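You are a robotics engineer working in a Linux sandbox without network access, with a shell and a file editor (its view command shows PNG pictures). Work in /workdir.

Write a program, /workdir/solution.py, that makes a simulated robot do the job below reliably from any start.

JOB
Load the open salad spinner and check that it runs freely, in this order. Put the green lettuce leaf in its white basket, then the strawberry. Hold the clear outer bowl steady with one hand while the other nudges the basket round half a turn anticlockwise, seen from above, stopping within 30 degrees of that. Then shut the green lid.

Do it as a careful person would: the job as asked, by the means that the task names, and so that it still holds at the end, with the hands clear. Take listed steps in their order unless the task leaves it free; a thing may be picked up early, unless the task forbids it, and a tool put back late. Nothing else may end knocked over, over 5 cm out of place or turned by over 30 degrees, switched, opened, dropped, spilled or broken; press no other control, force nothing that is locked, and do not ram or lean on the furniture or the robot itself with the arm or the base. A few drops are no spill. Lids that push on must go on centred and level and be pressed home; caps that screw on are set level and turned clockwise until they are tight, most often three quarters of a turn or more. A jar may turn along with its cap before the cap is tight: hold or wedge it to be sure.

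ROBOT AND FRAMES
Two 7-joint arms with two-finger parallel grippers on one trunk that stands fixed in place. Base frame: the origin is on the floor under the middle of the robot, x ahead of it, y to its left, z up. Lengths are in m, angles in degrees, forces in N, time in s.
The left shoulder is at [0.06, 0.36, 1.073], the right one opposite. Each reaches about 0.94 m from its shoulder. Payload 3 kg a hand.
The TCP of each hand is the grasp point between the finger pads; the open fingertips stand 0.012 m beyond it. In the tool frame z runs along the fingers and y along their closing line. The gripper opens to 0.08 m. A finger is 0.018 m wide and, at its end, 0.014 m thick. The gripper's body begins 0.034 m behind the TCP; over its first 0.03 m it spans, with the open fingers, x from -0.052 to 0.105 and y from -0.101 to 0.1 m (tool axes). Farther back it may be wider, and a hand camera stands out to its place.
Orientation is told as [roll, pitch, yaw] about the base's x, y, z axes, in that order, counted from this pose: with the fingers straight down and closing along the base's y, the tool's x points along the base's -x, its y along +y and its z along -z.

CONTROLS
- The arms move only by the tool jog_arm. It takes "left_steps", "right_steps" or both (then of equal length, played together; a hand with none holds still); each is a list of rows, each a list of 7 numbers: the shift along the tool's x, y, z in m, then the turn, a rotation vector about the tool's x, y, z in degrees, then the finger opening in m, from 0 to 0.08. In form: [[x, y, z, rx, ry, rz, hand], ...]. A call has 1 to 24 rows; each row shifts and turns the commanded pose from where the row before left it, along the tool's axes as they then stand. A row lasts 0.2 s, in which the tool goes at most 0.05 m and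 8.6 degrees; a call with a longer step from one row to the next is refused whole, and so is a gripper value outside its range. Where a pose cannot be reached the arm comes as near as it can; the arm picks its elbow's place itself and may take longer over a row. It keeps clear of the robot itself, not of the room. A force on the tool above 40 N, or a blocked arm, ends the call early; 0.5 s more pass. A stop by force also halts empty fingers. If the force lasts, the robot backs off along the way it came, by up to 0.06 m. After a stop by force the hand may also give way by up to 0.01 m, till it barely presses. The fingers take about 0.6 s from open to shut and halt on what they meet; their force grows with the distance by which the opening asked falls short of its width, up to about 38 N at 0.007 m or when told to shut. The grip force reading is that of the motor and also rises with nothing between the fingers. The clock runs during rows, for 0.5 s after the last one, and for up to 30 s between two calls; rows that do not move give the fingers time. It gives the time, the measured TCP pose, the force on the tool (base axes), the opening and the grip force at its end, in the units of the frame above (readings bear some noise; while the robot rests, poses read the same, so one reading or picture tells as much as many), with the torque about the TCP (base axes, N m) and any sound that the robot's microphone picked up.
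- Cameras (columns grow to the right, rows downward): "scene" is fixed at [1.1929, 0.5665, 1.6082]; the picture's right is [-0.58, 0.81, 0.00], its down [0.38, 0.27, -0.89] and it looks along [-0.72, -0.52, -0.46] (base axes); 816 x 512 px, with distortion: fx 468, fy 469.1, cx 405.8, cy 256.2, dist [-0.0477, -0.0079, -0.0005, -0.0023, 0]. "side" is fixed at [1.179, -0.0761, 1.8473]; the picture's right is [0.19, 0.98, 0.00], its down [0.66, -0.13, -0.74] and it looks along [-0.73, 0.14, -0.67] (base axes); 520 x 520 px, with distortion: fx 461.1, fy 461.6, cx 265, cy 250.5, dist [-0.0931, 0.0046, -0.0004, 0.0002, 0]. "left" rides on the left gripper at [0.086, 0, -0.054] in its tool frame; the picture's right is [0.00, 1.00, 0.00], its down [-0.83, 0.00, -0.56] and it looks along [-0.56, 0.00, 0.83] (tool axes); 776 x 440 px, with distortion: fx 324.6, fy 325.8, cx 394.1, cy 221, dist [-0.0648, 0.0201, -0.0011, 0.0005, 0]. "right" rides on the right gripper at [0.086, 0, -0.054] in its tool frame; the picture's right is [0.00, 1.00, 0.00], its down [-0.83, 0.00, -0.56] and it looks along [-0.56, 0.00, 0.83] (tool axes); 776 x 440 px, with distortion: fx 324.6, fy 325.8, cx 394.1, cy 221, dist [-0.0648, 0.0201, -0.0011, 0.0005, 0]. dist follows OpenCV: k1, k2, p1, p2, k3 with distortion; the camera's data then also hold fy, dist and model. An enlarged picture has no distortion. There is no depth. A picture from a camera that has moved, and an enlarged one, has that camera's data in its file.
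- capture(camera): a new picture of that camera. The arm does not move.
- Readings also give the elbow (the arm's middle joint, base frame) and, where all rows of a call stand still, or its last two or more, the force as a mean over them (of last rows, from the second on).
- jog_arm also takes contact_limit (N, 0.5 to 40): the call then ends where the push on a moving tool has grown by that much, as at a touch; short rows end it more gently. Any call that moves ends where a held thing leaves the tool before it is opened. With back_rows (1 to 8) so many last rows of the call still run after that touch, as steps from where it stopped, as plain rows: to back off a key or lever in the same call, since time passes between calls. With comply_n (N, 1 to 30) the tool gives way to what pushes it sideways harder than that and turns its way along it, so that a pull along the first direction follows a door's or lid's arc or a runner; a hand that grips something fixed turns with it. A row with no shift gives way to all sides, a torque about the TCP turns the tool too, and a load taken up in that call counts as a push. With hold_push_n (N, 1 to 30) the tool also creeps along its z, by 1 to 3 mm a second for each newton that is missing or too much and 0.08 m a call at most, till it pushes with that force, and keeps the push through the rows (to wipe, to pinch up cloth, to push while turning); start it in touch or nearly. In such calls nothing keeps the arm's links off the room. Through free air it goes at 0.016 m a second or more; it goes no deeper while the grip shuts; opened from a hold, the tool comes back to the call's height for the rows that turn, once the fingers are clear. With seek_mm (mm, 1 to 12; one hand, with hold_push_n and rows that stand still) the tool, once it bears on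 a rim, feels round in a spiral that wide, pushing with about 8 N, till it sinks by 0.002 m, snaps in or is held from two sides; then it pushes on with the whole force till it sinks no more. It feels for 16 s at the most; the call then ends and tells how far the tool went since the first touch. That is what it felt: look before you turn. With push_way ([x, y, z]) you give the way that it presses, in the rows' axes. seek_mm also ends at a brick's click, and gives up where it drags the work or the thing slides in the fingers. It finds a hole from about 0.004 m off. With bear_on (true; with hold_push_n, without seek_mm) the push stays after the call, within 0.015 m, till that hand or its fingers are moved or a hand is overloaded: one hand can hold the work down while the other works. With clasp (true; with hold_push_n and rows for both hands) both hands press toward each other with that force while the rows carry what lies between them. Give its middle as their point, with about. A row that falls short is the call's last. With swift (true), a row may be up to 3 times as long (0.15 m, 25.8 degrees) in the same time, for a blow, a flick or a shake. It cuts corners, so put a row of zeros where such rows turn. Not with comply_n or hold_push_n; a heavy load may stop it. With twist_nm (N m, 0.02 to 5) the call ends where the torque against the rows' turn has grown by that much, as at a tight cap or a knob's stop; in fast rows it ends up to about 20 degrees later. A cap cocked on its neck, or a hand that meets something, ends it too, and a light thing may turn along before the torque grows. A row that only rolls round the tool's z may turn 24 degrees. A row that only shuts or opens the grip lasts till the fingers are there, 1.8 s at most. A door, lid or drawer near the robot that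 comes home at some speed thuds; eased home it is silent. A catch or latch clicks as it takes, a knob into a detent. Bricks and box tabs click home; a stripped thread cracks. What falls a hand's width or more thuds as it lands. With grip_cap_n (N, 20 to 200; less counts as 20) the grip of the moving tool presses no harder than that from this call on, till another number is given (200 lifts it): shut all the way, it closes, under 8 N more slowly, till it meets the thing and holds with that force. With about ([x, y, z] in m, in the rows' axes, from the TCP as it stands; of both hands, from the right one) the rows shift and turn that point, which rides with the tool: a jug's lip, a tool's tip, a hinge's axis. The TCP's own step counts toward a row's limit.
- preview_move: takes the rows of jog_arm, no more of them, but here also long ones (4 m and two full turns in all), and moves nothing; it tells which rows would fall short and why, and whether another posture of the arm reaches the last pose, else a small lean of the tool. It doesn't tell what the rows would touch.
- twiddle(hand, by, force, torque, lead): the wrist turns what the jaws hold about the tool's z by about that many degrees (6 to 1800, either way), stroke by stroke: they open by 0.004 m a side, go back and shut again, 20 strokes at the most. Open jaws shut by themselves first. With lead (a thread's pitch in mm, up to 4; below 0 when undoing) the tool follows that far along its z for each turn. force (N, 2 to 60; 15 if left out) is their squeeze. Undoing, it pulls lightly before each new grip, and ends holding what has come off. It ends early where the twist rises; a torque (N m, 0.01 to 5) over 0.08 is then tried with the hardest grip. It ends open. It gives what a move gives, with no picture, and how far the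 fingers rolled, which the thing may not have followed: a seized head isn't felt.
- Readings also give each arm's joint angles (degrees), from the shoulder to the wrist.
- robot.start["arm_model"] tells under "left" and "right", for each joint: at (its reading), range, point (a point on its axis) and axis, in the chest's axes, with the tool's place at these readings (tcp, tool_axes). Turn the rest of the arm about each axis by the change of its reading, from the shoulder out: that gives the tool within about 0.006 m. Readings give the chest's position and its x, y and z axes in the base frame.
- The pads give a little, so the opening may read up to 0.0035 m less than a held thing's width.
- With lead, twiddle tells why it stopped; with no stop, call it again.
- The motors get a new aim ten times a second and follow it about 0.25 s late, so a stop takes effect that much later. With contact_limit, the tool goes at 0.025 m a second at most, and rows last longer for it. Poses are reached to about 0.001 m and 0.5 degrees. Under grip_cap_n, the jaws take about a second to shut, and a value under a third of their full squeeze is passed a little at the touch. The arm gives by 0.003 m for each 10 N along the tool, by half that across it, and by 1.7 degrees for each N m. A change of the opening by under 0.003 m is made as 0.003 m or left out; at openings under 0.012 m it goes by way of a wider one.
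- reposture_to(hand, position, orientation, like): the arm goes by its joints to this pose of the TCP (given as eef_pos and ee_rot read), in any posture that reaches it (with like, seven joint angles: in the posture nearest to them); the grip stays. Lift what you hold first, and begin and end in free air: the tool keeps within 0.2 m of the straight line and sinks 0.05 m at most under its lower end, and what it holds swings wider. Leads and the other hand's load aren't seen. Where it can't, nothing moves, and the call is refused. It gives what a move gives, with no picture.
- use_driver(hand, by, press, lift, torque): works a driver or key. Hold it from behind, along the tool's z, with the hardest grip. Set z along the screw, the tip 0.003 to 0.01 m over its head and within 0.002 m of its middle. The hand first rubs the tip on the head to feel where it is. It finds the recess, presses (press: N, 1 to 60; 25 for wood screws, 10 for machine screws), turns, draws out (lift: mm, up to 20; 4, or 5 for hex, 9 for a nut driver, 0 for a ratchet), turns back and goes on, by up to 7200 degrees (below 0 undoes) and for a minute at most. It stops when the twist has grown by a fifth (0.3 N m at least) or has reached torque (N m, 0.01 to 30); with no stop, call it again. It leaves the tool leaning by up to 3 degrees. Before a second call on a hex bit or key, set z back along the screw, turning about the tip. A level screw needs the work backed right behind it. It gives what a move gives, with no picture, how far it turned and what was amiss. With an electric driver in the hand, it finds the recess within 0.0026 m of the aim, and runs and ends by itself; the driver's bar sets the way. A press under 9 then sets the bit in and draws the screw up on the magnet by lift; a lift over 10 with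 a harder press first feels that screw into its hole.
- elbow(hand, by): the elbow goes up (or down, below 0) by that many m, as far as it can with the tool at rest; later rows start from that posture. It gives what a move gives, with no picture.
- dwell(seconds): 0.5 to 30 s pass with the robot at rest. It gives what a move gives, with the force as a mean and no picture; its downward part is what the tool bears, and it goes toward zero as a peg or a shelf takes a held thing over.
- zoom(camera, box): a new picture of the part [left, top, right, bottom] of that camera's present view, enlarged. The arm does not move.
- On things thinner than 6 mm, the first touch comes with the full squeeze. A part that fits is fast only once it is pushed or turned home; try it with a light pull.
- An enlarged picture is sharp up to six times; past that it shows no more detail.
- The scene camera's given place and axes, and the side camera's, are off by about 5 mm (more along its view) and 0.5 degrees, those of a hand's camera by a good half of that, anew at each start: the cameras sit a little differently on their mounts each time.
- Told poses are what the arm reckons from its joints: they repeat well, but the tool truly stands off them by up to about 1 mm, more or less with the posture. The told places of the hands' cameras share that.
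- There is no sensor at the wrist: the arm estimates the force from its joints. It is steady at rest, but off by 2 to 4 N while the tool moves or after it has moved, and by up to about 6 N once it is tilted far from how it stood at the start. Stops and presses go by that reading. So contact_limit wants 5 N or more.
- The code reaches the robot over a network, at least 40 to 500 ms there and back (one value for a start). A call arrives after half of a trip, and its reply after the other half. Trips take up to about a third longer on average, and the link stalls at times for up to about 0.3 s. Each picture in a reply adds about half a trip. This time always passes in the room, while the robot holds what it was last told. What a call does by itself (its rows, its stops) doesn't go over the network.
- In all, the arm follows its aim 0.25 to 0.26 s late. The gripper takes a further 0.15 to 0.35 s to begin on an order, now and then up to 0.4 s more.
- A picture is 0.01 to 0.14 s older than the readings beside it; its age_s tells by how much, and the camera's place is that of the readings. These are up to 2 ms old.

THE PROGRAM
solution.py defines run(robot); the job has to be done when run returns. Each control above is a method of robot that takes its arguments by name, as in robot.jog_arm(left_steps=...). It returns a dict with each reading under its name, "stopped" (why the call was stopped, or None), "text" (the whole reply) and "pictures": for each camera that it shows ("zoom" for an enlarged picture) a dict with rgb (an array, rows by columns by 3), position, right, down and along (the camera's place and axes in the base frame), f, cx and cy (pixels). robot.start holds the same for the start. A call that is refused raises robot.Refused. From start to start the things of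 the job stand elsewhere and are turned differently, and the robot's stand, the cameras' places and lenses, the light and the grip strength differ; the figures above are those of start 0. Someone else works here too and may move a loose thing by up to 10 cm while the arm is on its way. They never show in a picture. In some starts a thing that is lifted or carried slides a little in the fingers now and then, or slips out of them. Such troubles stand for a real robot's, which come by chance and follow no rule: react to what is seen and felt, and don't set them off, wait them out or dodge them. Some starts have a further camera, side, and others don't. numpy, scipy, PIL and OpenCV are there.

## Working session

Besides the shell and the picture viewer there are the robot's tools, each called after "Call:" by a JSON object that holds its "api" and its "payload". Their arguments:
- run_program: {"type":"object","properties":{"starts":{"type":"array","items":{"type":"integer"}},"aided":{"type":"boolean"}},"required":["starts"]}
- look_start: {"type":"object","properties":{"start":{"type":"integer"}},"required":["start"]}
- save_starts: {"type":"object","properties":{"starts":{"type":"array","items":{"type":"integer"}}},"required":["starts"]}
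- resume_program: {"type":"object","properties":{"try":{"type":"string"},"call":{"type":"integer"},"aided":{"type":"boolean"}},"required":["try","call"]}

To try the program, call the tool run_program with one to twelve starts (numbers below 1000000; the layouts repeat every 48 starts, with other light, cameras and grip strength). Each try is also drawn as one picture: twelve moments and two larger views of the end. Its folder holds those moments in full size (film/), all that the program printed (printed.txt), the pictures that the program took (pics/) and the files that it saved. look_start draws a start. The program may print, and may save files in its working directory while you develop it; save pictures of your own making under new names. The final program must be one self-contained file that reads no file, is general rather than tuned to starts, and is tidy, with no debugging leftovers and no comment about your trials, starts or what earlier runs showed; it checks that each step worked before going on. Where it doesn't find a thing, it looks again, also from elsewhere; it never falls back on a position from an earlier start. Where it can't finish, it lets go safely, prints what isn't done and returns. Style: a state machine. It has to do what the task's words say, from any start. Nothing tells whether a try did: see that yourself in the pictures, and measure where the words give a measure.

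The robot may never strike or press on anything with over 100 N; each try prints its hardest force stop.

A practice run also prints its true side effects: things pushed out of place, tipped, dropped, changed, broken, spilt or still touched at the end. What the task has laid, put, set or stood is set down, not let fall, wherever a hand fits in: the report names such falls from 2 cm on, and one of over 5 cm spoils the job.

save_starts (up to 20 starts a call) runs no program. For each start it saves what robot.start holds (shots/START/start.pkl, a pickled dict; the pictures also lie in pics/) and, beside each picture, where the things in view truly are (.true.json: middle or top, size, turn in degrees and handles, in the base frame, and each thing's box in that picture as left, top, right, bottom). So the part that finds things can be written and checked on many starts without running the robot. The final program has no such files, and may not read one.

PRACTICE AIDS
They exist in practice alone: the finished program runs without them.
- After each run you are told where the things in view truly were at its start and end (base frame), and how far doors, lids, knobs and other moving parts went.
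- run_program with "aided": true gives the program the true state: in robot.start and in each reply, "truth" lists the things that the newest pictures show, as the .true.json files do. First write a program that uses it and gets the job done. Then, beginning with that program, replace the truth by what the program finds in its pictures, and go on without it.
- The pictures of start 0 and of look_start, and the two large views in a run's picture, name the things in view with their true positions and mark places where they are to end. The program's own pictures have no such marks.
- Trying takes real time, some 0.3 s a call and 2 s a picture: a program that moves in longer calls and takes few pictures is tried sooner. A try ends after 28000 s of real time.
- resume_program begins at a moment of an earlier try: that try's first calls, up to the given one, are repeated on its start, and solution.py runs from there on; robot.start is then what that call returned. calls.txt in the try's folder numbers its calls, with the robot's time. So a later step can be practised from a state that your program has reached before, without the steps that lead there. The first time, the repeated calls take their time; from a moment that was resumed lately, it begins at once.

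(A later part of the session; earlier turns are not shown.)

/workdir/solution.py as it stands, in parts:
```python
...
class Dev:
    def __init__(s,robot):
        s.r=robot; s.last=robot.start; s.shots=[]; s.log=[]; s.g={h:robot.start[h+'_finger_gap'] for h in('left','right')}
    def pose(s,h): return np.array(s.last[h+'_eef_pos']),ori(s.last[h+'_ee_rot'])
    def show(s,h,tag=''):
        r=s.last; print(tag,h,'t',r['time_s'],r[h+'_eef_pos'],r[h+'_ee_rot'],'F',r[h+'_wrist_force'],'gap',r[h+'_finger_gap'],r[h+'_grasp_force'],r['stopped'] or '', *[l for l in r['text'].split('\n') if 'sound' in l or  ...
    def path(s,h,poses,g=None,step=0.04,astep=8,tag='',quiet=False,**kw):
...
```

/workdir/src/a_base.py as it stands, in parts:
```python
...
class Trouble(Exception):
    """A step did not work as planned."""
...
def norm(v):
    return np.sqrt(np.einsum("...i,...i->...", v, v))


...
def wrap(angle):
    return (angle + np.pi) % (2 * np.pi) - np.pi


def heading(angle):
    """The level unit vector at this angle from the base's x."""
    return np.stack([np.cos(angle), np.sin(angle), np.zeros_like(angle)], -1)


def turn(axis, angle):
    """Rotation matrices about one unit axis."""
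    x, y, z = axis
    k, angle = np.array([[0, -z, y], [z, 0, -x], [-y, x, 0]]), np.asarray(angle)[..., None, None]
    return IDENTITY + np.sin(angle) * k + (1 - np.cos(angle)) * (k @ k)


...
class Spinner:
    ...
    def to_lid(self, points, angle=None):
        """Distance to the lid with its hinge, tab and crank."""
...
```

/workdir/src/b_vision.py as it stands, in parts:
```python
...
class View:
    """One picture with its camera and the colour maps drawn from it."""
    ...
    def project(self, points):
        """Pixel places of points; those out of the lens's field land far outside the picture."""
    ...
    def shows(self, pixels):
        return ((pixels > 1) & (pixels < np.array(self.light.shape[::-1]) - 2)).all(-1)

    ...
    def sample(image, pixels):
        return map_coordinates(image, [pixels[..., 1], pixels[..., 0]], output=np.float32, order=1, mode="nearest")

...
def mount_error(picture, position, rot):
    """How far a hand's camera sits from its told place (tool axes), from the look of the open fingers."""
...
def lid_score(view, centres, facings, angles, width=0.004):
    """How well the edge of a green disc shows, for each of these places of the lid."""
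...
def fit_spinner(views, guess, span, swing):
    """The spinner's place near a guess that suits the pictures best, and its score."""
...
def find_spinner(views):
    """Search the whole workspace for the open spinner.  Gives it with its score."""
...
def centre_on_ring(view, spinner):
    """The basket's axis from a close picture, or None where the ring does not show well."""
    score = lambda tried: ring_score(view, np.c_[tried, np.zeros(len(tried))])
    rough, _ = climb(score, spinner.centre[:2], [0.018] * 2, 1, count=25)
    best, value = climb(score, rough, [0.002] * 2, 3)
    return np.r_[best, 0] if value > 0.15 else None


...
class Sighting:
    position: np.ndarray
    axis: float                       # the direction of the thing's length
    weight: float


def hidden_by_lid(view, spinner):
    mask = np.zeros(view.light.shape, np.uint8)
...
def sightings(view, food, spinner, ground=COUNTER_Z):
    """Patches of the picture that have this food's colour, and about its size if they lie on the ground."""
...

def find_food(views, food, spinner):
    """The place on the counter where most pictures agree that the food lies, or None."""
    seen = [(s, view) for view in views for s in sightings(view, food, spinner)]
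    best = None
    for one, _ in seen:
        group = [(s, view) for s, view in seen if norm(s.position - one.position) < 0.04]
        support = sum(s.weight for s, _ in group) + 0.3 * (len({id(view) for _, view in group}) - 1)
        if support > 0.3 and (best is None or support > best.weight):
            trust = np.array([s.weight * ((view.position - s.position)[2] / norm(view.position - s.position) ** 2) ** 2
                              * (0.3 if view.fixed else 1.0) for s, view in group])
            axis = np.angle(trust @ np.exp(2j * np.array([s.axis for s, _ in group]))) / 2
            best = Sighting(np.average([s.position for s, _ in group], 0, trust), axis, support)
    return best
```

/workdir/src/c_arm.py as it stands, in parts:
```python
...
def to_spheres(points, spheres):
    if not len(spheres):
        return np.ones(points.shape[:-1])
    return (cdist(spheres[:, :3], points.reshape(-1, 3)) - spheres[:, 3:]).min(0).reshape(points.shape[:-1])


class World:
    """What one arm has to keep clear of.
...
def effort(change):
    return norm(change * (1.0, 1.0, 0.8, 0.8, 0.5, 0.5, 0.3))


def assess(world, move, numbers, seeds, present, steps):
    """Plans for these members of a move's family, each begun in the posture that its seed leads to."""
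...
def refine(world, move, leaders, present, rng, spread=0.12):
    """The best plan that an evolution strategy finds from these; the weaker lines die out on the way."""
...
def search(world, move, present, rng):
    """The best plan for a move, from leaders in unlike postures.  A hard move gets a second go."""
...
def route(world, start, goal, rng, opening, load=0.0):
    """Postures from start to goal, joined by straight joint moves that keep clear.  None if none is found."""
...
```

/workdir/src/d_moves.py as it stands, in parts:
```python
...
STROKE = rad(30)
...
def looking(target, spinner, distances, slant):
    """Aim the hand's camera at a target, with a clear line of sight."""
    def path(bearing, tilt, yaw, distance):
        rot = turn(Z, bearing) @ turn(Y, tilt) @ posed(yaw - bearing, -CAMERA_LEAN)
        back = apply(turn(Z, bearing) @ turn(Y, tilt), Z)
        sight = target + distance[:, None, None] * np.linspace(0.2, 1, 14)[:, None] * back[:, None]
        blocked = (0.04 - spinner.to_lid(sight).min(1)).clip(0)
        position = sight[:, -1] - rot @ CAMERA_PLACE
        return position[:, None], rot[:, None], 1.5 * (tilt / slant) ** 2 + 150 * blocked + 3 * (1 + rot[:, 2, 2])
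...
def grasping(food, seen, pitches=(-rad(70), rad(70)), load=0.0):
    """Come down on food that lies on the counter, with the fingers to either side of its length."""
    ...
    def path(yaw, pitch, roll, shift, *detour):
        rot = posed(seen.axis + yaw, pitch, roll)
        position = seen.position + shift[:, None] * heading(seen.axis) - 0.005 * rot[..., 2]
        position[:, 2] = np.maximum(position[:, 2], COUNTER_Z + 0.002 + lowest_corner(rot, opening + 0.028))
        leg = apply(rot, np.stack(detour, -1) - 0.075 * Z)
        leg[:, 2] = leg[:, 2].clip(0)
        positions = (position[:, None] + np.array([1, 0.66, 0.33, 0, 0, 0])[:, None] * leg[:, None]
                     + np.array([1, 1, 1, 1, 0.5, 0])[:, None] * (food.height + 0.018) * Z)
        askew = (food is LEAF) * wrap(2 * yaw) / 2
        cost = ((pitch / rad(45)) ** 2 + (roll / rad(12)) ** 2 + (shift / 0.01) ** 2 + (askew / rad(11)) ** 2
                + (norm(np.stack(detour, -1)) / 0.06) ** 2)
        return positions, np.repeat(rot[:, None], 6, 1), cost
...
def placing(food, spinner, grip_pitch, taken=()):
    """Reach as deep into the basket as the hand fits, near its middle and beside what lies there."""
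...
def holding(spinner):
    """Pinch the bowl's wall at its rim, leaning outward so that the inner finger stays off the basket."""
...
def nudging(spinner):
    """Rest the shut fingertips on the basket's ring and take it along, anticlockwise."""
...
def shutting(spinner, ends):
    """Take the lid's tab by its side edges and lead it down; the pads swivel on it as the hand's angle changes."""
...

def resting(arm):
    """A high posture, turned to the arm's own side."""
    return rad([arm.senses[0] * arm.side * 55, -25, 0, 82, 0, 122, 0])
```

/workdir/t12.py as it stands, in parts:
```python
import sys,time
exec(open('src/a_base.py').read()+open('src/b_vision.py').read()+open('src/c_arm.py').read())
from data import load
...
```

View /workdir/tmp/a.png

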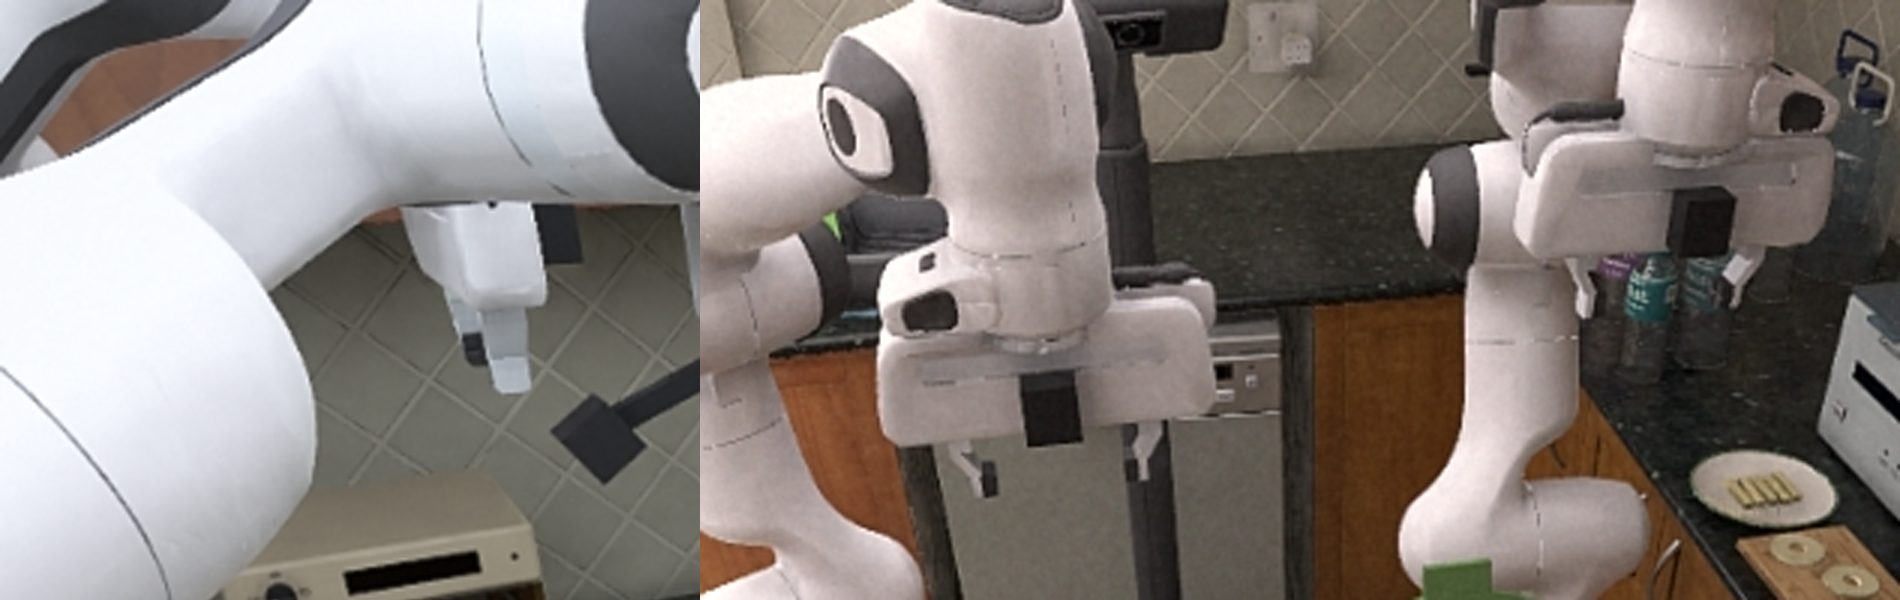

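```bash
cd /workdir; python - <<'E'
s=open('src/d_moves.py').read()
s=s.replace('''        positions = (position[:, None] + np.array([1, 0.66, 0.33, 0, 0, 0])[:, None] * leg[:, None]
                     + np.array([1, 1, 1, 1, 0.5, 0])[:, None] * (food.height + 0.018) * Z)''','''        hover = -0.035 * rot[..., 2]
        hover[:, 2] = hover[:, 2].clip(food.height + 0.008)
        positions = (position[:, None] + np.array([1, 0.66, 0.33, 0, 0, 0])[:, None] * leg[:, None]
                     + np.array([1, 1, 1, 1, 0.5, 0])[:, None] * hover[:, None])''')
s=s.replace("(askew / rad(11)) ** 2","(askew / rad(14)) ** 2")
s=s.replace('''def resting(arm):
    """A high posture, turned to the arm's own side."""
    return rad([arm.senses[0] * arm.side * 55, -25, 0, 82, 0, 122, 0])''','''def resting(arm, outward=55):
    """A high posture, turned by so many degrees to the arm's own side."""
    return rad([arm.senses[0] * arm.side * outward, -25, 0, 82, 0, 122, 0])''')
open('src/d_moves.py','w').write(s)

s=open('src/b_vision.py').read()
a=s.index('def find_food(')
s=s[:a]+'''def find_food(views, food, spinner):
    """The place on the counter where most pictures agree that the food lies, or None."""
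    seen = [(s, view) for view in views for s in sightings(view, food, spinner)
            if 0.1 < norm(s.position[:2] - spinner.centre[:2]) < 0.8]
    best = None
    for one, _ in seen:
        group = [(s, view) for s, view in seen if norm(s.position - one.position) < 0.04]
        eyes = len({tuple(view.position.round(1)) for _, view in group})
        support = sum(s.weight for s, _ in group) + 0.3 * (eyes - 1)
        if support > 0.3 and (best is None or support > best.weight):
            trust = np.array([s.weight * ((view.position - s.position)[2] / norm(view.position - s.position) ** 2) ** 2
                              * (0.3 if view.fixed else 1.0) for s, view in group])
            axis = np.angle(trust @ np.exp(2j * np.array([s.axis for s, _ in group]))) / 2
            best = Sighting(np.average([s.position for s, _ in group], 0, trust), axis, support, eyes)
    return best


class Contents:
    """What a picture from above shows in the basket, mapped by radius and bearing."""
    RADII, BEARINGS = np.arange(0.001, 0.088, 0.002), rad(np.arange(360.0))
    SPOTS = RADII[:, None, None] * heading(BEARINGS)
    AREAS = RADII[:, None] * 0.002 * rad(1)

    def __init__(self, view, spinner):
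        self.centre, self.maps = spinner.centre, {}
        for food, mask in ((LEAF, view.leafy & ~hidden_by_lid(view, spinner)), (BERRY, view.red)):
            pixels = view.project(spinner.centre + self.SPOTS + (FLOOR_Z + food.height / 2) * Z)
            share = view.sample(mask.astype(np.float32), pixels) * view.shows(pixels)
            self.maps[food] = share * self.AREAS / (np.pi / 4 * food.length * food.width)

    def holds(self, food):
        return self.maps[food].sum() > 0.25

    def length_of(self, food):
        """The two ends of the food's middle line."""
        spots, weights = self.SPOTS.reshape(-1, 3), self.maps[food].ravel()
        spread, axes = np.linalg.eigh(np.cov(spots.T, aweights=weights))
        return self.centre + np.average(spots, 0, weights) + np.outer((-1.5, 1.5), np.sqrt(spread[2]) * axes[:, 2])

    def turned_since(self, before, expected):
        """The angle near the expected one by which the contents have gone round, anticlockwise."""
        match = 0.1 * np.cos(self.BEARINGS - expected)
        for food, worth in ((LEAF, 1.0), (BERRY, 0.5)):
            now, then = (np.fft.rfft(np.sqrt(c.maps[food] / (c.maps[food].sum() + 1e-9))) for c in (self, before))
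            match = match + worth * np.fft.irfft(now * then.conj()).sum(0)
        return expected + wrap(self.BEARINGS[np.argmax(match)] - expected)


def lid_angle(views, spinner):
    """How far the lid stands open."""
    angles = rad(np.arange(0, 106.0))
    return angles[np.argmax(sum(lid_score(view, spinner.centre, spinner.facing, angles) for view in views))]
'''
s=s.replace('''    weight: float


def hidden''','''    weight: float = 1.0
    eyes: int = 1                     # from how many places it was seen


def hidden''')
open('src/b_vision.py','w').write(s)
E
cat > src/e_rig.py <<'E'


# ---------------------------------------------------------------- the robot

class Rig:
    """The robot, with its newest readings and what its hands were last told."""

    def __init__(self, robot):
        self.robot, self.readings = robot, robot.start
        pictures = robot.start["pictures"]
        self.arms = {hand: Arm(hand, robot.start) for hand in HANDS}
        self.told = {hand: self.pose(hand) for hand in HANDS}
        self.opening = {hand: min(self.read(hand, "finger_gap"), 0.08) for hand in HANDS}
        self.mounts = {hand: mount_error(pictures[hand], *self.pose(hand)) for hand in HANDS}
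        self.fixed_cameras = [camera for camera in pictures if camera not in HANDS]
        self.first_views = [self.view_of(camera, picture) for camera, picture in pictures.items()]

    def read(self, hand, name):
        return np.array(self.readings[f"{hand}_{name}"], float)[()]

    def pose(self, hand):
        rot = Rotation.from_euler("xyz", self.read(hand, "ee_rot"), degrees=True).as_matrix()
        return self.read(hand, "eef_pos"), rot @ FINGERS_DOWN

    def posture(self, hand):
        return rad(self.read(hand, "joint angles"))

    def view_of(self, camera, picture):
        if camera in HANDS:
            return View(picture, self.pose(camera)[1] @ self.mounts[camera])
        return View(picture, fixed=True)

    def view(self, camera):
        reply = self.robot.capture(camera=camera)
        dev_truth(reply)  # dev
        return self.view_of(camera, reply["pictures"][camera])

    def fixed_views(self):
        return [self.view(camera) for camera in self.fixed_cameras]

    def call(self, hand, goal, control, **arguments):
        """Run a control that takes a hand to a pose.  Gives why it did not get there, or None."""
        self.readings = getattr(self.robot, control)(**arguments)
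        position, rot = self.pose(hand)
        off = norm(position - goal[0]) + 0.1 * Rotation.from_matrix(rot.T @ goal[1]).magnitude()
        why = self.readings["stopped"] or (f"the {hand} hand fell short" if off > 0.012 else None)
        self.told[hand] = (position, rot) if why else goal
        dev_call(self, hand, control, goal, arguments)  # dev
        return why

    def jog(self, hand, positions, rots, step=0.025, **options):
        """Take a hand along straight lines through these poses.  Gives why it stopped, or None."""
        here, facing = self.told[hand]
        rows = []
        for position, rot in zip(positions, rots):
            swing = Rotation.from_matrix(facing.T @ rot).as_rotvec()
            count = int(max(norm(position - here) / step, norm(swing) / rad(5))) + 1
            shift, part = (position - here) / count, Rotation.from_rotvec(swing / count).as_matrix()
            for _ in range(count):
                row = [*shift @ facing, *np.degrees(swing / count), self.opening[hand]]
                here, facing = here + shift, facing @ part
                rows.append(([float(value) for value in row], (here, facing)))
        for first in range(0, len(rows), 24):
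            steps, poses = zip(*rows[first:first + 24])
            why = self.call(hand, poses[-1], "jog_arm", **{f"{hand}_steps": list(steps)}, **options)
            if why:
                return why
        return None

    def move(self, hand, positions, rots, **options):
        """As jog, where nothing should stop the hand."""
        why = self.jog(hand, positions, rots, **options)
        if why:
            raise Trouble(why)

    def grip(self, hand, opening):
        """Set the fingers' opening.  Gives the grip force."""
        self.opening[hand] = float(np.clip(opening, 0, 0.08))
        rows = [[0.0] * 6 + [self.opening[hand]]] * 4
        self.call(hand, self.told[hand], "jog_arm", **{f"{hand}_steps": rows})
        return self.read(hand, "grasp_force")

    def swing(self, hand, q):
        """Take an arm to a nearby posture by a straight joint move."""
        position, rot = self.arms[hand].pose(q)
        orientation = Rotation.from_matrix(rot @ FINGERS_DOWN).as_euler("xyz", degrees=True)
        why = self.call(hand, (position, rot), "reposture_to", hand=hand, position=position.tolist(),
                        orientation=orientation.tolist(), like=np.degrees(q).tolist())
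        dev_print("      posture off", np.degrees(self.posture(hand) - q).round(1))  # dev
        if why or effort(self.posture(hand) - q) > 0.2:
            raise Trouble(why or f"the {hand} arm took another posture")
E
sed -i 's/def call(self, hand, goal, control, \*\*arguments)/def call(self, hand, goal, control, \/, **arguments)/' src/e_rig.py
cat > src/f_job.py <<'E'


# ---------------------------------------------------------------- the job

OTHER = {"left": "right", "right": "left"}
TOUCH = 7.0                           # N: what stops a guarded move


class Job:
    """A state machine: each state does one step, checks it, and gives the next state."""

    def __init__(self, robot):
        self.rig = Rig(robot)
        self.rng = np.random.default_rng(0)
        self.views = self.rig.first_views
        self.spinner = None
        self.lying = {}               # where each food was last seen on the counter
        self.clear_spots = []         # places on the counter that are known to be free of other things
        self.loaded = []
        self.contents = self.contents_at_first = None
        self.turned = 0.0
        self.lid_shut = False
        self.held = dict.fromkeys(HANDS)
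        self.way_out = dict.fromkeys(HANDS)
        self.hand = self.grip_pitch = self.plans = None
        self.troubles = 0

    def run(self):
        state = self.survey
        while state:
            dev_print("STATE", state.__name__, self.rig.readings["time_s"])  # dev
            try:
                state = state()
            except (Trouble, self.rig.robot.Refused) as trouble:
                print(f"{state.__name__}: {trouble}")
                self.troubles += 1
                state = self.recover if self.troubles <= 12 else self.give_up if state != self.give_up else None
        undone = [f"putting the {food.name} in the basket" for food in (LEAF, BERRY) if food not in self.loaded]
        undone += ["turning the basket"] * self.needs_turn + ["shutting the lid"] * (not self.lid_shut)
        print("Not done: " + ", ".join(undone) + "." if undone else "The job is done.")

    @property
    def food(self):
        """The food whose turn it is."""
        return next((food for food in (LEAF, BERRY) if food not in self.loaded), None)

    @property
    def needs_turn(self):
        return bool(abs(self.turned - np.pi) > rad(15))

    # ------------------------------------------------------------ moving

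    def world(self, hand, other_postures=None, without=None):
        other = self.rig.arms[OTHER[hand]]
        outline = other.outline(self.rig.posture(other.hand) if other_postures is None else other_postures)
        lying = [[*seen.position + k * (food.length - food.width) / 2 * heading(seen.axis) + (food.height - food.width) / 2 * Z,
                  food.width / 2] for food, seen in self.lying.items() if food is not without for k in (-1, 0, 1)]
        return World(self.rig.arms[hand], outline, self.spinner, lying, self.clear_spots)

    def plan(self, hand, move, beside=None, present=None, without=None):
        """The best plan for a move, with the other arm at rest or in the postures beside."""
        world = self.world(hand, resting(self.rig.arms[OTHER[hand]]) if beside is None else beside, without)
        plan = search(world, move, self.rig.posture(hand) if present is None else present, self.rng)
        dev_plan(plan, move)  # dev
        return plan

    def adapt(self, plan, move, without=None):
        """A plan like this one that suits the move as it now is."""
        world, present = self.world(plan.hand, without=without), self.rig.posture(plan.hand)
        same = assess(world, move, plan.numbers[None], present[None], present, 8)[0]
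        if same.fault > plan.fault + 0.001:
            same = min(same, refine(world, move, [same], present, self.rng, 0.03), key=lambda plan: plan.rank)
        dev_plan(same, move)  # dev
        return same

    def travel(self, hand, goal):
        """Take an arm through free air to a posture."""
        start, food = self.rig.posture(hand), self.held[hand]
        if effort(goal - start) < 0.02:
            return
        chain = route(self.world(hand), start, goal, self.rng, self.rig.opening[hand], food.length / 2 if food else 0.0)
        if chain is None:
            raise Trouble(f"no clear way for the {hand} arm")
        for a, b in zip(chain, chain[1:]):
            for q in np.linspace(a, b, int(effort(b - a) / 0.8) + 2)[1:]:
                self.rig.swing(hand, q)
                self.check_hold(hand)

    def park(self, hand):
        self.travel(hand, resting(self.rig.arms[hand]))

    def begin(self, plan, make_move, look, without=None):
        """Go to a plan's start and look from there, till what is seen no longer changes it much.  Gives the plan."""
        for _ in range(4):
            if plan.fault > 0.004:
                raise Trouble(f"the {plan.hand} hand has no room for it")
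            self.travel(plan.hand, plan.postures[0])
            look()
            plan = self.adapt(plan, make_move(), without)
            if plan.fault <= 0.004 and effort(plan.postures[0] - self.rig.posture(plan.hand)) < 0.1:
                return plan
        raise Trouble("things keep moving")

    def enter(self, plan, last=None, **options):
        """Go along a plan, noting the way back.  Gives why the hand stopped, or None."""
        positions, rots = plan.positions[:last], plan.rots[:last]
        why = self.rig.jog(plan.hand, positions, rots, **options)
        passed = max(np.argmin(norm(positions - self.rig.told[plan.hand][0])), 1)
        self.way_out[plan.hand] = positions[passed - 1::-1], rots[passed - 1::-1]
        return why

    def withdraw(self, hand):
        """Back a hand out along the way it came."""
        way, self.way_out[hand] = self.way_out[hand], None
        if way:
            self.rig.move(hand, *way, step=0.015)

    def squeeze(self, hand, food):
        """Close on soft food in small steps, to a grip that is well short of denting it."""
        opening = food.width + 0.015
        while self.rig.grip(hand, opening) < 0.7:
            opening -= 0.0032
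            if opening < 0.5 * food.width:
                raise Trouble(f"the {food.name} is not between the fingers")
        force = self.rig.read(hand, "grasp_force")
        if force < 2.5:
            opening -= (3.8 - force) * 0.0006
            self.rig.grip(hand, opening + 0.0052)
            self.rig.grip(hand, opening)
        self.held[hand] = food

    def check_hold(self, hand):
        """Make sure that a hand still has its food; tighten a grip that has slackened."""
        food = self.held[hand]
        if food and self.rig.read(hand, "grasp_force") < 1.2 and self.rig.grip(hand, self.rig.opening[hand] - 0.003) < 1.2:
            self.held[hand] = None
            raise Trouble(f"the {food.name} has slipped out")

    # ------------------------------------------------------------ looking

    def look_at(self, target, distances, slant, hands=HANDS):
        """A picture of a place, from whichever hand can get one."""
        for hand in sorted(hands, key=lambda hand: norm(self.rig.pose(hand)[0] - target)):
            plan = self.plan(hand, looking(target, self.spinner, distances, slant))
            if plan.rank < 8:
                self.park(OTHER[hand])
                self.travel(hand, plan.postures[0])
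                return self.rig.view(hand)
        return None

    def check_ring(self, hand):
        """Set the spinner's place right from a close picture."""
        centre = centre_on_ring(self.rig.view(hand), self.spinner)
        dev_print("    ring", centre, self.spinner.centre)  # dev
        if centre is None or norm(centre - self.spinner.centre) > 0.014:
            raise Trouble("the spinner is not where it was")
        self.spinner = replace(self.spinner, centre=centre)

    def check_food(self, hand):
        """Set the food's place right from a close picture."""
        before = self.lying[self.food]
        seen = [s for s in sightings(self.rig.view(hand), self.food, self.spinner) if norm(s.position - before.position) < 0.15]
        dev_print("    food", seen)  # dev
        if not seen:
            raise Trouble(f"the {self.food.name} is not where it was")
        seen = max(seen, key=lambda s: s.weight)
        self.note(self.food, replace(seen, axis=before.axis + wrap(2 * (seen.axis - before.axis)) / 2))

    def note(self, food, seen):
        self.lying[food] = seen
        self.clear_spots.append(seen.position)

    # ------------------------------------------------------------ states

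    def survey(self):
        """Find the spinner, and the food as far as it shows."""
        for hand, outward in ((None, 0), ("left", 0), ("right", 0), ("left", -30), ("right", -30), ("left", 35), ("right", 35)):
            if hand:
                self.rig.swing(OTHER[hand], resting(self.rig.arms[OTHER[hand]]))
                self.rig.swing(hand, resting(self.rig.arms[hand], outward))
                self.views.append(self.rig.view(hand))
            spinner, score = find_spinner(self.views)
            dev_print("    spinner", spinner, score)  # dev
            if score > 1.0:
                break
        else:
            raise Trouble("the open spinner is nowhere to be seen")
        self.spinner, self.lying = spinner, {}
        for food in (LEAF, BERRY):
            seen = food not in self.loaded and food not in self.held.values() and find_food(self.views, food, spinner)
            dev_print("    ", food.name, seen)  # dev
            if seen and seen.eyes > 1:
                self.note(food, seen)
        return self.choose

    def choose(self):
        if any(self.held.values()):
            return self.place
        if self.food:
            return self.pick if self.food in self.lying else self.seek
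        if self.needs_turn:
            return self.hold if self.contents else self.inspect
        return self.retire if self.lid_shut else self.shut

    def seek(self):
        """Look for the food from above, all round the spinner and in it."""
        food, centre = self.food, self.spinner.centre + COUNTER_Z * Z
        views = self.rig.fixed_views()
        hint = find_food(self.views + views, food, self.spinner)
        ahead = np.arctan2(centre[1], centre[0])
        sides = sorted((centre + far * heading(ahead + side) for side in (-np.pi / 2, np.pi / 2) for far in (0.25, 0.45)),
                       key=lambda spot: self.spinner.to_lid(spot))
        for target in ([hint.position] * 2 if hint else []) + sides + [centre - 0.2 * heading(ahead), centre + 0.2 * heading(ahead)]:
            view = self.look_at(target, (0.4, 0.55), rad(35))
            views += [view] if view else []
            seen = find_food(views, food, self.spinner)
            if seen and (seen.eyes > 1 or any(s.weight > 0.6 for s in view and sightings(view, food, self.spinner) or ())):
                self.note(food, seen)
                return self.pick
        self.inspect()
        if food not in self.loaded:
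            raise Trouble(f"the {food.name} is nowhere to be seen")
        return self.choose

    def placing_move(self, pitch):
        taken = [self.contents.length_of(food) for food in self.loaded] if self.contents else []
        return placing(self.food, self.spinner, pitch, taken)

    def pick(self):
        """Take the food with the hand that can best take it and put it in."""
        food, options = self.food, []
        for hand in sorted(HANDS, key=lambda hand: norm(self.rig.arms[hand].shoulder - self.lying[food].position)):
            grasp = self.plan(hand, grasping(food, self.lying[food]), without=food)
            if grasp.fault < 0.02:
                place = self.plan(hand, self.placing_move(grasp.numbers[1]), present=grasp.postures[0], without=food)
                options.append((grasp, place))
                if grasp.rank + place.rank < 6:
                    break
        if not options:
            raise Trouble(f"the {food.name} is out of reach")
        grasp, place = min(options, key=lambda pair: 2 * pair[0].rank + pair[1].rank)
        hand = self.hand = grasp.hand
        self.park(OTHER[hand])
        self.rig.grip(hand, grasping(food, self.lying[food]).opening)
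        grasp = self.begin(grasp, lambda: grasping(food, self.lying[food]), lambda: self.check_food(hand), food)
        why = self.enter(grasp, contact_limit=TOUCH)
        if why and norm(self.rig.told[hand][0] - grasp.positions[-1]) > 0.004:
            raise Trouble(why)
        dev_view(self.rig, hand)  # dev
        self.squeeze(hand, food)
        del self.lying[food]
        self.grip_pitch, self.plans = grasp.numbers[1], place
        self.withdraw(hand)
        self.check_hold(hand)
        return self.place

    def place(self):
        """Lower the food into the basket and let go of it there."""
        hand, food = self.hand, self.food
        plan, self.plans = self.plans or self.plan(hand, self.placing_move(self.grip_pitch)), None
        plan = self.begin(plan, lambda: self.placing_move(self.grip_pitch), lambda: self.check_ring(hand))
        why = self.enter(plan, contact_limit=TOUCH)
        self.check_hold(hand)
        if why and norm(self.rig.told[hand][0] - plan.positions[-1]) > 0.015:
            raise Trouble(why)
        dev_view(self.rig, hand)  # dev
        self.rig.grip(hand, self.rig.read(hand, "finger_gap") + 0.012)
        self.held[hand] = None
        self.withdraw(hand)
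        return self.inspect

    def inspect(self):
        """Look into the basket: what lies in it, and how far it has gone round."""
        view = self.look_at(self.spinner.centre + FLOOR_Z * Z, (0.28, 0.42), rad(22))
        centre = view and centre_on_ring(view, self.spinner)
        if centre is None:
            raise Trouble("the basket does not show")
        self.spinner = replace(self.spinner, centre=centre)
        self.contents = Contents(view, self.spinner)
        self.loaded = [food for food in (LEAF, BERRY) if self.contents.holds(food)]
        if not self.food:
            self.contents_at_first = self.contents_at_first or self.contents
            self.turned = self.contents.turned_since(self.contents_at_first, self.turned)
        dev_print("    contents", centre, [m.sum() for m in self.contents.maps.values()], np.degrees(self.turned))  # dev
        return self.choose

    def plan_both(self, holder):
        """Plans for one hand to hold the bowl and the other to nudge the basket, clear of each other."""
        hands, moves, samples = (holder, OTHER[holder]), (holding(self.spinner), nudging(self.spinner)), []
        for hand, move in zip(hands, moves):
            world = self.world(hand, resting(self.rig.arms[OTHER[hand]]))
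            samples.append(sample(world, move, self.rig.posture(hand), self.rng)[:250])
        nudgers = np.array([self.rig.arms[hands[1]].outline(plan.postures[[2, 5]]) for plan in samples[1]])
        costs = np.array([plan.cost + 150 * plan.fault for plan in samples[1]])

        def together(hold):
            room = (to_spheres(nudgers[..., :3], self.rig.arms[holder].outline(hold.postures[-1])) - nudgers[..., 3]).min(1)
            return hold.cost + 150 * hold.fault + (costs + 80 * (0.05 - room).clip(0)).min()

        nudge = self.plan(hands[1], moves[1], min(samples[0], key=together).postures[-1])
        return self.plan(holder, moves[0], nudge.postures[[0, 2, 5]]), nudge

    def hold(self):
        """Pinch the rim of the outer bowl."""
        hold, nudge = min(map(self.plan_both, HANDS), key=lambda pair: pair[0].rank + pair[1].rank)
        hand, self.hand, self.plans = hold.hand, hold.hand, nudge
        self.park(nudge.hand)
        self.rig.grip(hand, holding(self.spinner).opening)
        hold = self.begin(hold, lambda: holding(self.spinner), lambda: self.check_ring(hand))
        why = self.enter(hold, contact_limit=TOUCH)
        if why and norm(self.rig.told[hand][0] - hold.positions[-1]) > 0.002:
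            raise Trouble(why)
        self.rig.grip(hand, 0.0)
        dev_view(self.rig, hand)  # dev
        self.check_pinch()
        return self.nudge

    def check_pinch(self):
        if not 0.001 < self.rig.read(self.hand, "finger_gap") < 0.011:
            raise Trouble("the bowl is not held")

    def nudge(self):
        """Take the basket round in short strokes, then let go of the bowl."""
        plan, self.plans = self.plans, None
        hand, missing = plan.hand, np.pi - self.turned
        self.rig.grip(hand, 0.0)
        plan = self.begin(plan, lambda: nudging(self.spinner), lambda: self.check_ring(hand))
        self.contents = None
        self.rig.move(hand, plan.positions[:2], plan.rots[:2])
        self.way_out[hand] = plan.positions[1::-1], plan.rots[1::-1]
        if not self.rig.jog(hand, plan.positions[2:3] - 0.005 * Z, plan.rots[2:3], step=0.002, contact_limit=5):
            raise Trouble("the basket's ring was not felt")
        depth = self.rig.told[hand][0][2] - 0.001 - plan.positions[2, 2]
        count = int(np.ceil(abs(missing) / STROKE - 0.05))
        swings = turn(Z, STROKE / 2 + missing / count * np.linspace(-0.5, 0.5, 11))
        rots = swings @ plan.rots[2]
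        arc = self.spinner.centre + swings @ (plan.positions[2] - self.spinner.centre) + depth * Z
        self.rig.move(hand, [self.rig.told[hand][0] + 0.012 * Z], plan.rots[2:3])
        for _ in range(count):
            self.check_pinch()
            self.rig.move(hand, [*arc[[5, 0]] + 0.012 * Z, arc[0] + 0.003 * Z, arc[0], arc[0]], rots[[5, 0, 0, 0, 0]])
            self.rig.move(hand, arc, rots)
            self.turned += missing / count
            self.rig.move(hand, [arc[-1] + 0.003 * Z, arc[-1] + 0.012 * Z], rots[[-1, -1]])
            dev_view(self.rig, hand)  # dev
        self.check_pinch()
        self.withdraw(hand)
        self.rig.grip(self.hand, holding(self.spinner).opening)
        self.withdraw(self.hand)
        return self.inspect

    def shut(self):
        """Lead the lid down by its tab."""
        ends = (0.0, rad(40))
        plan = min((self.plan(hand, shutting(self.spinner, ends)) for hand in HANDS), key=lambda plan: plan.rank)
        hand = plan.hand
        self.park(OTHER[hand])
        self.rig.grip(hand, shutting(self.spinner, ends).opening)

        def look():
            spinner, score = fit_spinner([self.rig.view(hand)], self.spinner, 0.008, rad(2))
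            dev_print("    lid fit", spinner, score, self.spinner)  # dev

        plan = self.begin(plan, lambda: shutting(self.spinner, ends), look)
        why = self.enter(plan, 3, contact_limit=TOUCH)
        if why:
            raise Trouble(why)
        self.rig.grip(hand, TAB_WIDTH + 0.004)
        if self.rig.grip(hand, TAB_WIDTH - 0.002) < 2:
            raise Trouble("the lid's tab is not between the fingers")
        dev_view(self.rig, hand)  # dev
        for i in range(3, 12, 3):  # dev
            self.rig.move(hand, plan.positions[i:i + 3], plan.rots[i:i + 3], step=0.012)  # dev
            dev_view(self.rig, hand)  # dev
        self.rig.grip(hand, TAB_WIDTH + 0.02)
        self.spinner = replace(self.spinner, lid=0.0)
        self.rig.move(hand, plan.positions[-1:], plan.rots[-1:])
        self.way_out[hand] = None
        return self.check_lid

    def check_lid(self):
        view = self.look_at(self.spinner.centre + HINGE_Z * Z, (0.3, 0.45), rad(45))
        angle = lid_angle(self.rig.fixed_views() + [view] * bool(view), self.spinner)
        dev_print("    lid angle", np.degrees(angle))  # dev
        self.lid_shut = angle < rad(4)
        self.spinner = replace(self.spinner, lid=angle)
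        return self.choose

    def retire(self):
        for hand in HANDS:
            self.park(hand)

    def recover(self):
        """Get the hands out of whatever they were doing, and take stock again."""
        self.plans = None
        for hand in HANDS:
            if self.way_out[hand] and not self.held[hand]:
                self.rig.grip(hand, self.rig.read(hand, "finger_gap") + 0.012)
            self.withdraw(hand)
        self.views = self.rig.fixed_views() + [self.rig.view(hand) for hand in HANDS]
        return self.survey

    def give_up(self):
        return self.retire()


def run(robot):
    Job(robot).run()
E
cat > src/z_dev.py <<'E'


import time as _time
np.set_printoptions(precision=4, suppress=True, linewidth=220)
def dev_print(*a): print(*a)
def dev_truth(reply):
    th = {t['name']: t for t in reply.get('truth', []) if 'top' not in t}
    if th: print('        truth', {k.replace('salad spinner', 'sp').split()[-1]: (t['now'] if 'now' in t else (t['centre'], t['yaw'], t['tilt'])) for k, t in th.items()})
def dev_view(rig, hand):
    rig.view(hand)
def dev_call(rig, hand, control, goal, arguments):
    r = rig.readings; p, R = rig.pose(hand)
    extra = [l for l in r['text'].split('\n') if 'heard' in l or 'reach' in l or 'left the' in l]
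    print('      %6.1f %s %s at %s off %s F %s gap %.4f/%.4f %.1f N' % (r['time_s'], hand, control[:6], p, ((p - goal[0]) * 1000).round(1), rig.read(hand, 'wrist_force'),
          r[hand + '_finger_gap'], rig.opening[hand], r[hand + '_grasp_force']), r['stopped'] or '', *extra)
def dev_plan(plan, move):
    print('    plan', move.path.__qualname__.split('.')[0], plan.hand, 'cost %.2f fault %.4f' % (plan.cost, plan.fault), plan.numbers.round(3), np.degrees(plan.postures[0]).round())
E
cat > build.py <<'E'
import sys,glob,re
dev='final' not in sys.argv
fs=sorted(glob.glob('/workdir/src/*.py'))
s=''.join(open(f).read() for f in fs if dev or not f.endswith('z_dev.py'))
if not dev: s=''.join(l for l in s.splitlines(True) if not l.rstrip().endswith('# dev'))
open('/workdir/solution.py','w').write(s); compile(s,'s','exec'); print(len(s.splitlines()),'lines')
E
python build.py
```

```text
1359 lines
```

Call:
{"api": "run_program", "payload": {"starts": [23], "aided": true}}

```text
start 23: the program ran to its end; ended at 631 s after 410 calls; force stops 0; side effects: none; picture: runs/008_start23/film.png
truly, at the start (base frame, m): lettuce leaf middle [0.566, -0.242, 0.904], turned -113.0 degrees; salad spinner basket top [0.598, 0.02, 0.916], turned -90.0 degrees; strawberry middle [0.707, 0.45, 0.914], turned 84.0 degrees; salad spinner middle [0.606, 0.02, 0.964], turned -90.0 degrees; salad spinner basket middle [0.598, 0.02, 0.947], turned to -0.0 degrees (shut 0.0, open 360.0); salad spinner lid middle [0.771, 0.02, 1.158], turned to 105.0 degrees (shut 0.0, open 105.0)
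truly, at the end (base frame, m): lettuce leaf middle [0.623, -0.019, 0.92], turned -49.0 degrees; strawberry middle [0.707, 0.45, 0.914], turned 84.0 degrees; salad spinner middle [0.605, 0.02, 0.964], turned -90.0 degrees; salad spinner basket middle [0.598, 0.02, 0.947], turned to 0.1 degrees (shut 0.0, open 360.0); salad spinner lid middle [0.771, 0.02, 1.158], turned to 105.0 degrees (shut 0.0, open 105.0)
truly, parts that move: salad spinner basket turns from 0 (shut) to 360 (open) degrees: -0 at the start, -0 to 0.2 on the way, 0.1 at the end; salad spinner lid turns from 0 (shut) to 105 (open) degrees: 105 at the start, 105 to 105 on the way, 105 at the end; salad spinner crank turns from 0 (shut) to 360 (open) degrees: -0 at the start, -0 to -0 on the way, -0 at the end; salad spinner basket turns from 0 (shut) to 360 (open) degrees: 0.1 at the start, 0.1 to 0.1 on the way, 0.1 at the end; soda maker vent button slides from 0 (shut) to 3 (open) mm: -0 at the start, -0 to -0 on the way, -0 at the end; soda maker ram slides from -2 (shut) to 51 (open) mm: 0 at the start, 0 to 0 on the way, 0 at the end; soda maker locking bolt slides from 0 (shut) to 22 (open) mm: 0 at the start, 0 to 0 on the way, 0 at the end; cutlery top drawer slides from 0 (shut) to 380 (open) mm: 0 at the start, 0 to 0 on the way, 0 at the end
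 0.1, 'lid': 105.0}
    plan looking left cost 0.53 fault 0.0000 [1.1   0.177 1.111 0.545] [-30. -13.  51.  77. -14. 108.  80.]
       619.4 left repost at [0.4863 0.1905 1.4219] off [-0.5 -0.8 -0.1] F [-0.9 -0.8 -0.5] gap 0.0800/0.0800 0.0 N 
      posture off [ 2.   0.7 -0.8 -0.2 -1.1  0.5  0.5]
        truth {'leaf': ([0.623, -0.019, 0.92], -49.0, 0), 'strawberry': ([0.707, 0.45, 0.914], 84.0, 0), 'sp': ([0.605, 0.02, 0.964], -90.0, 0), 'basket': 0.1, 'lid': 105.0}
    plan looking left cost 1.66 fault 0.0000 [1.593 0.576 1.453 0.4  ] [-11.  44.  31.  41. -23.  94.  93.]
       621.6 left repost at [0.6612 0.275  1.3666] off [ 0.6 -0.6  0.3] F [-1.1  0.3  2.8] gap 0.0800/0.0800 0.0 N 
      posture off [ 0.2  0.1 -0.  -0.1 -0.2 -0.   0.1]
       623.2 left repost at [0.8058 0.3346 1.1834] off [ 0.3 -0.5  0.1] F [-0.9 -0.1  1. ] gap 0.0800/0.0800 0.1 N 
      posture off [-0.   0.3  0.5 -0.5 -0.5  0.2  0.1]
        truth {'leaf': ([0.623, -0.019, 0.92], -49.0, 0), 'strawberry': ([0.707, 0.45, 0.914], 84.0, 0), 'sp': ([0.605, 0.02, 0.964], -90.0, 0), 'basket': 0.1, 'lid': 105.0, 'carafe': ([0.838, 0.12, 0.995], -90.0, 0), 'jug': ([0.946, 0.337, 0.975], -150.0, 0), 'crank': 0.0, 'button': -0.0, 'ram': 0.0, 'funnel': ([0.959, 0.06, 0.962], 130.0, 0), 'drawer': 0.0, 'bolt': 0.0}
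    plan looking left cost 0.60 fault 0.0000 [0.868 0.085 0.819 0.42 ] [  3.  27.  43.  54. -48. 100.  78.]
       625.9 left repost at [0.6913 0.1258 1.3283] off [ 0.5  1.3 -0.8] F [ 0.1 -0.7  0.1] gap 0.0800/0.0800 0.1 N 
      posture off [ 0.7 -0.9 -2.2  1.   1.4 -1.  -0.3]
        truth {'leaf': ([0.623, -0.019, 0.92], -49.0, 0), 'strawberry': ([0.707, 0.45, 0.914], 84.0, 0), 'sp': ([0.605, 0.02, 0.964], -90.0, 0), 'basket': 0.1, 'lid': 105.0, 'crank': -0.0, 'carafe': ([0.838, 0.23, 0.995], -90.0, 0)}
seek: the basket does not show
STATE give_up 625.9
       627.5 left repost at [0.6249 0.394  1.3863] off [ 0.1  2.4 -1.3] F [ 1.  -1.3  1.1] gap 0.0800/0.0800 0.0 N 
      posture off [-3.6  0.2  4.   0.3 -0.6 -0.1 -0.1]
       629.7 left repost at [0.4502 0.5693 1.4361] off [ 1.  -0.3  0.2] F [-1.3 -1.6 -0.6] gap 0.0800/0.0800 0.1 N 
      posture off [-0.4  0.1  0.6 -0.1 -0.2 -0.   0. ]
       631.1 left repost at [0.238  0.6134 1.467 ] off [ 0.  -0.6 -0.2] F [-0.6 -2.6  0.4] gap 0.0800/0.0800 0.0 N 
      posture off [ 0.7 -0.1 -0.3  0.2 -0.1 -0.2  0.4]
Not done: putting the lettuce leaf in the basket, putting the strawberry in the basket, turning the basket, shutting the lid.
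```

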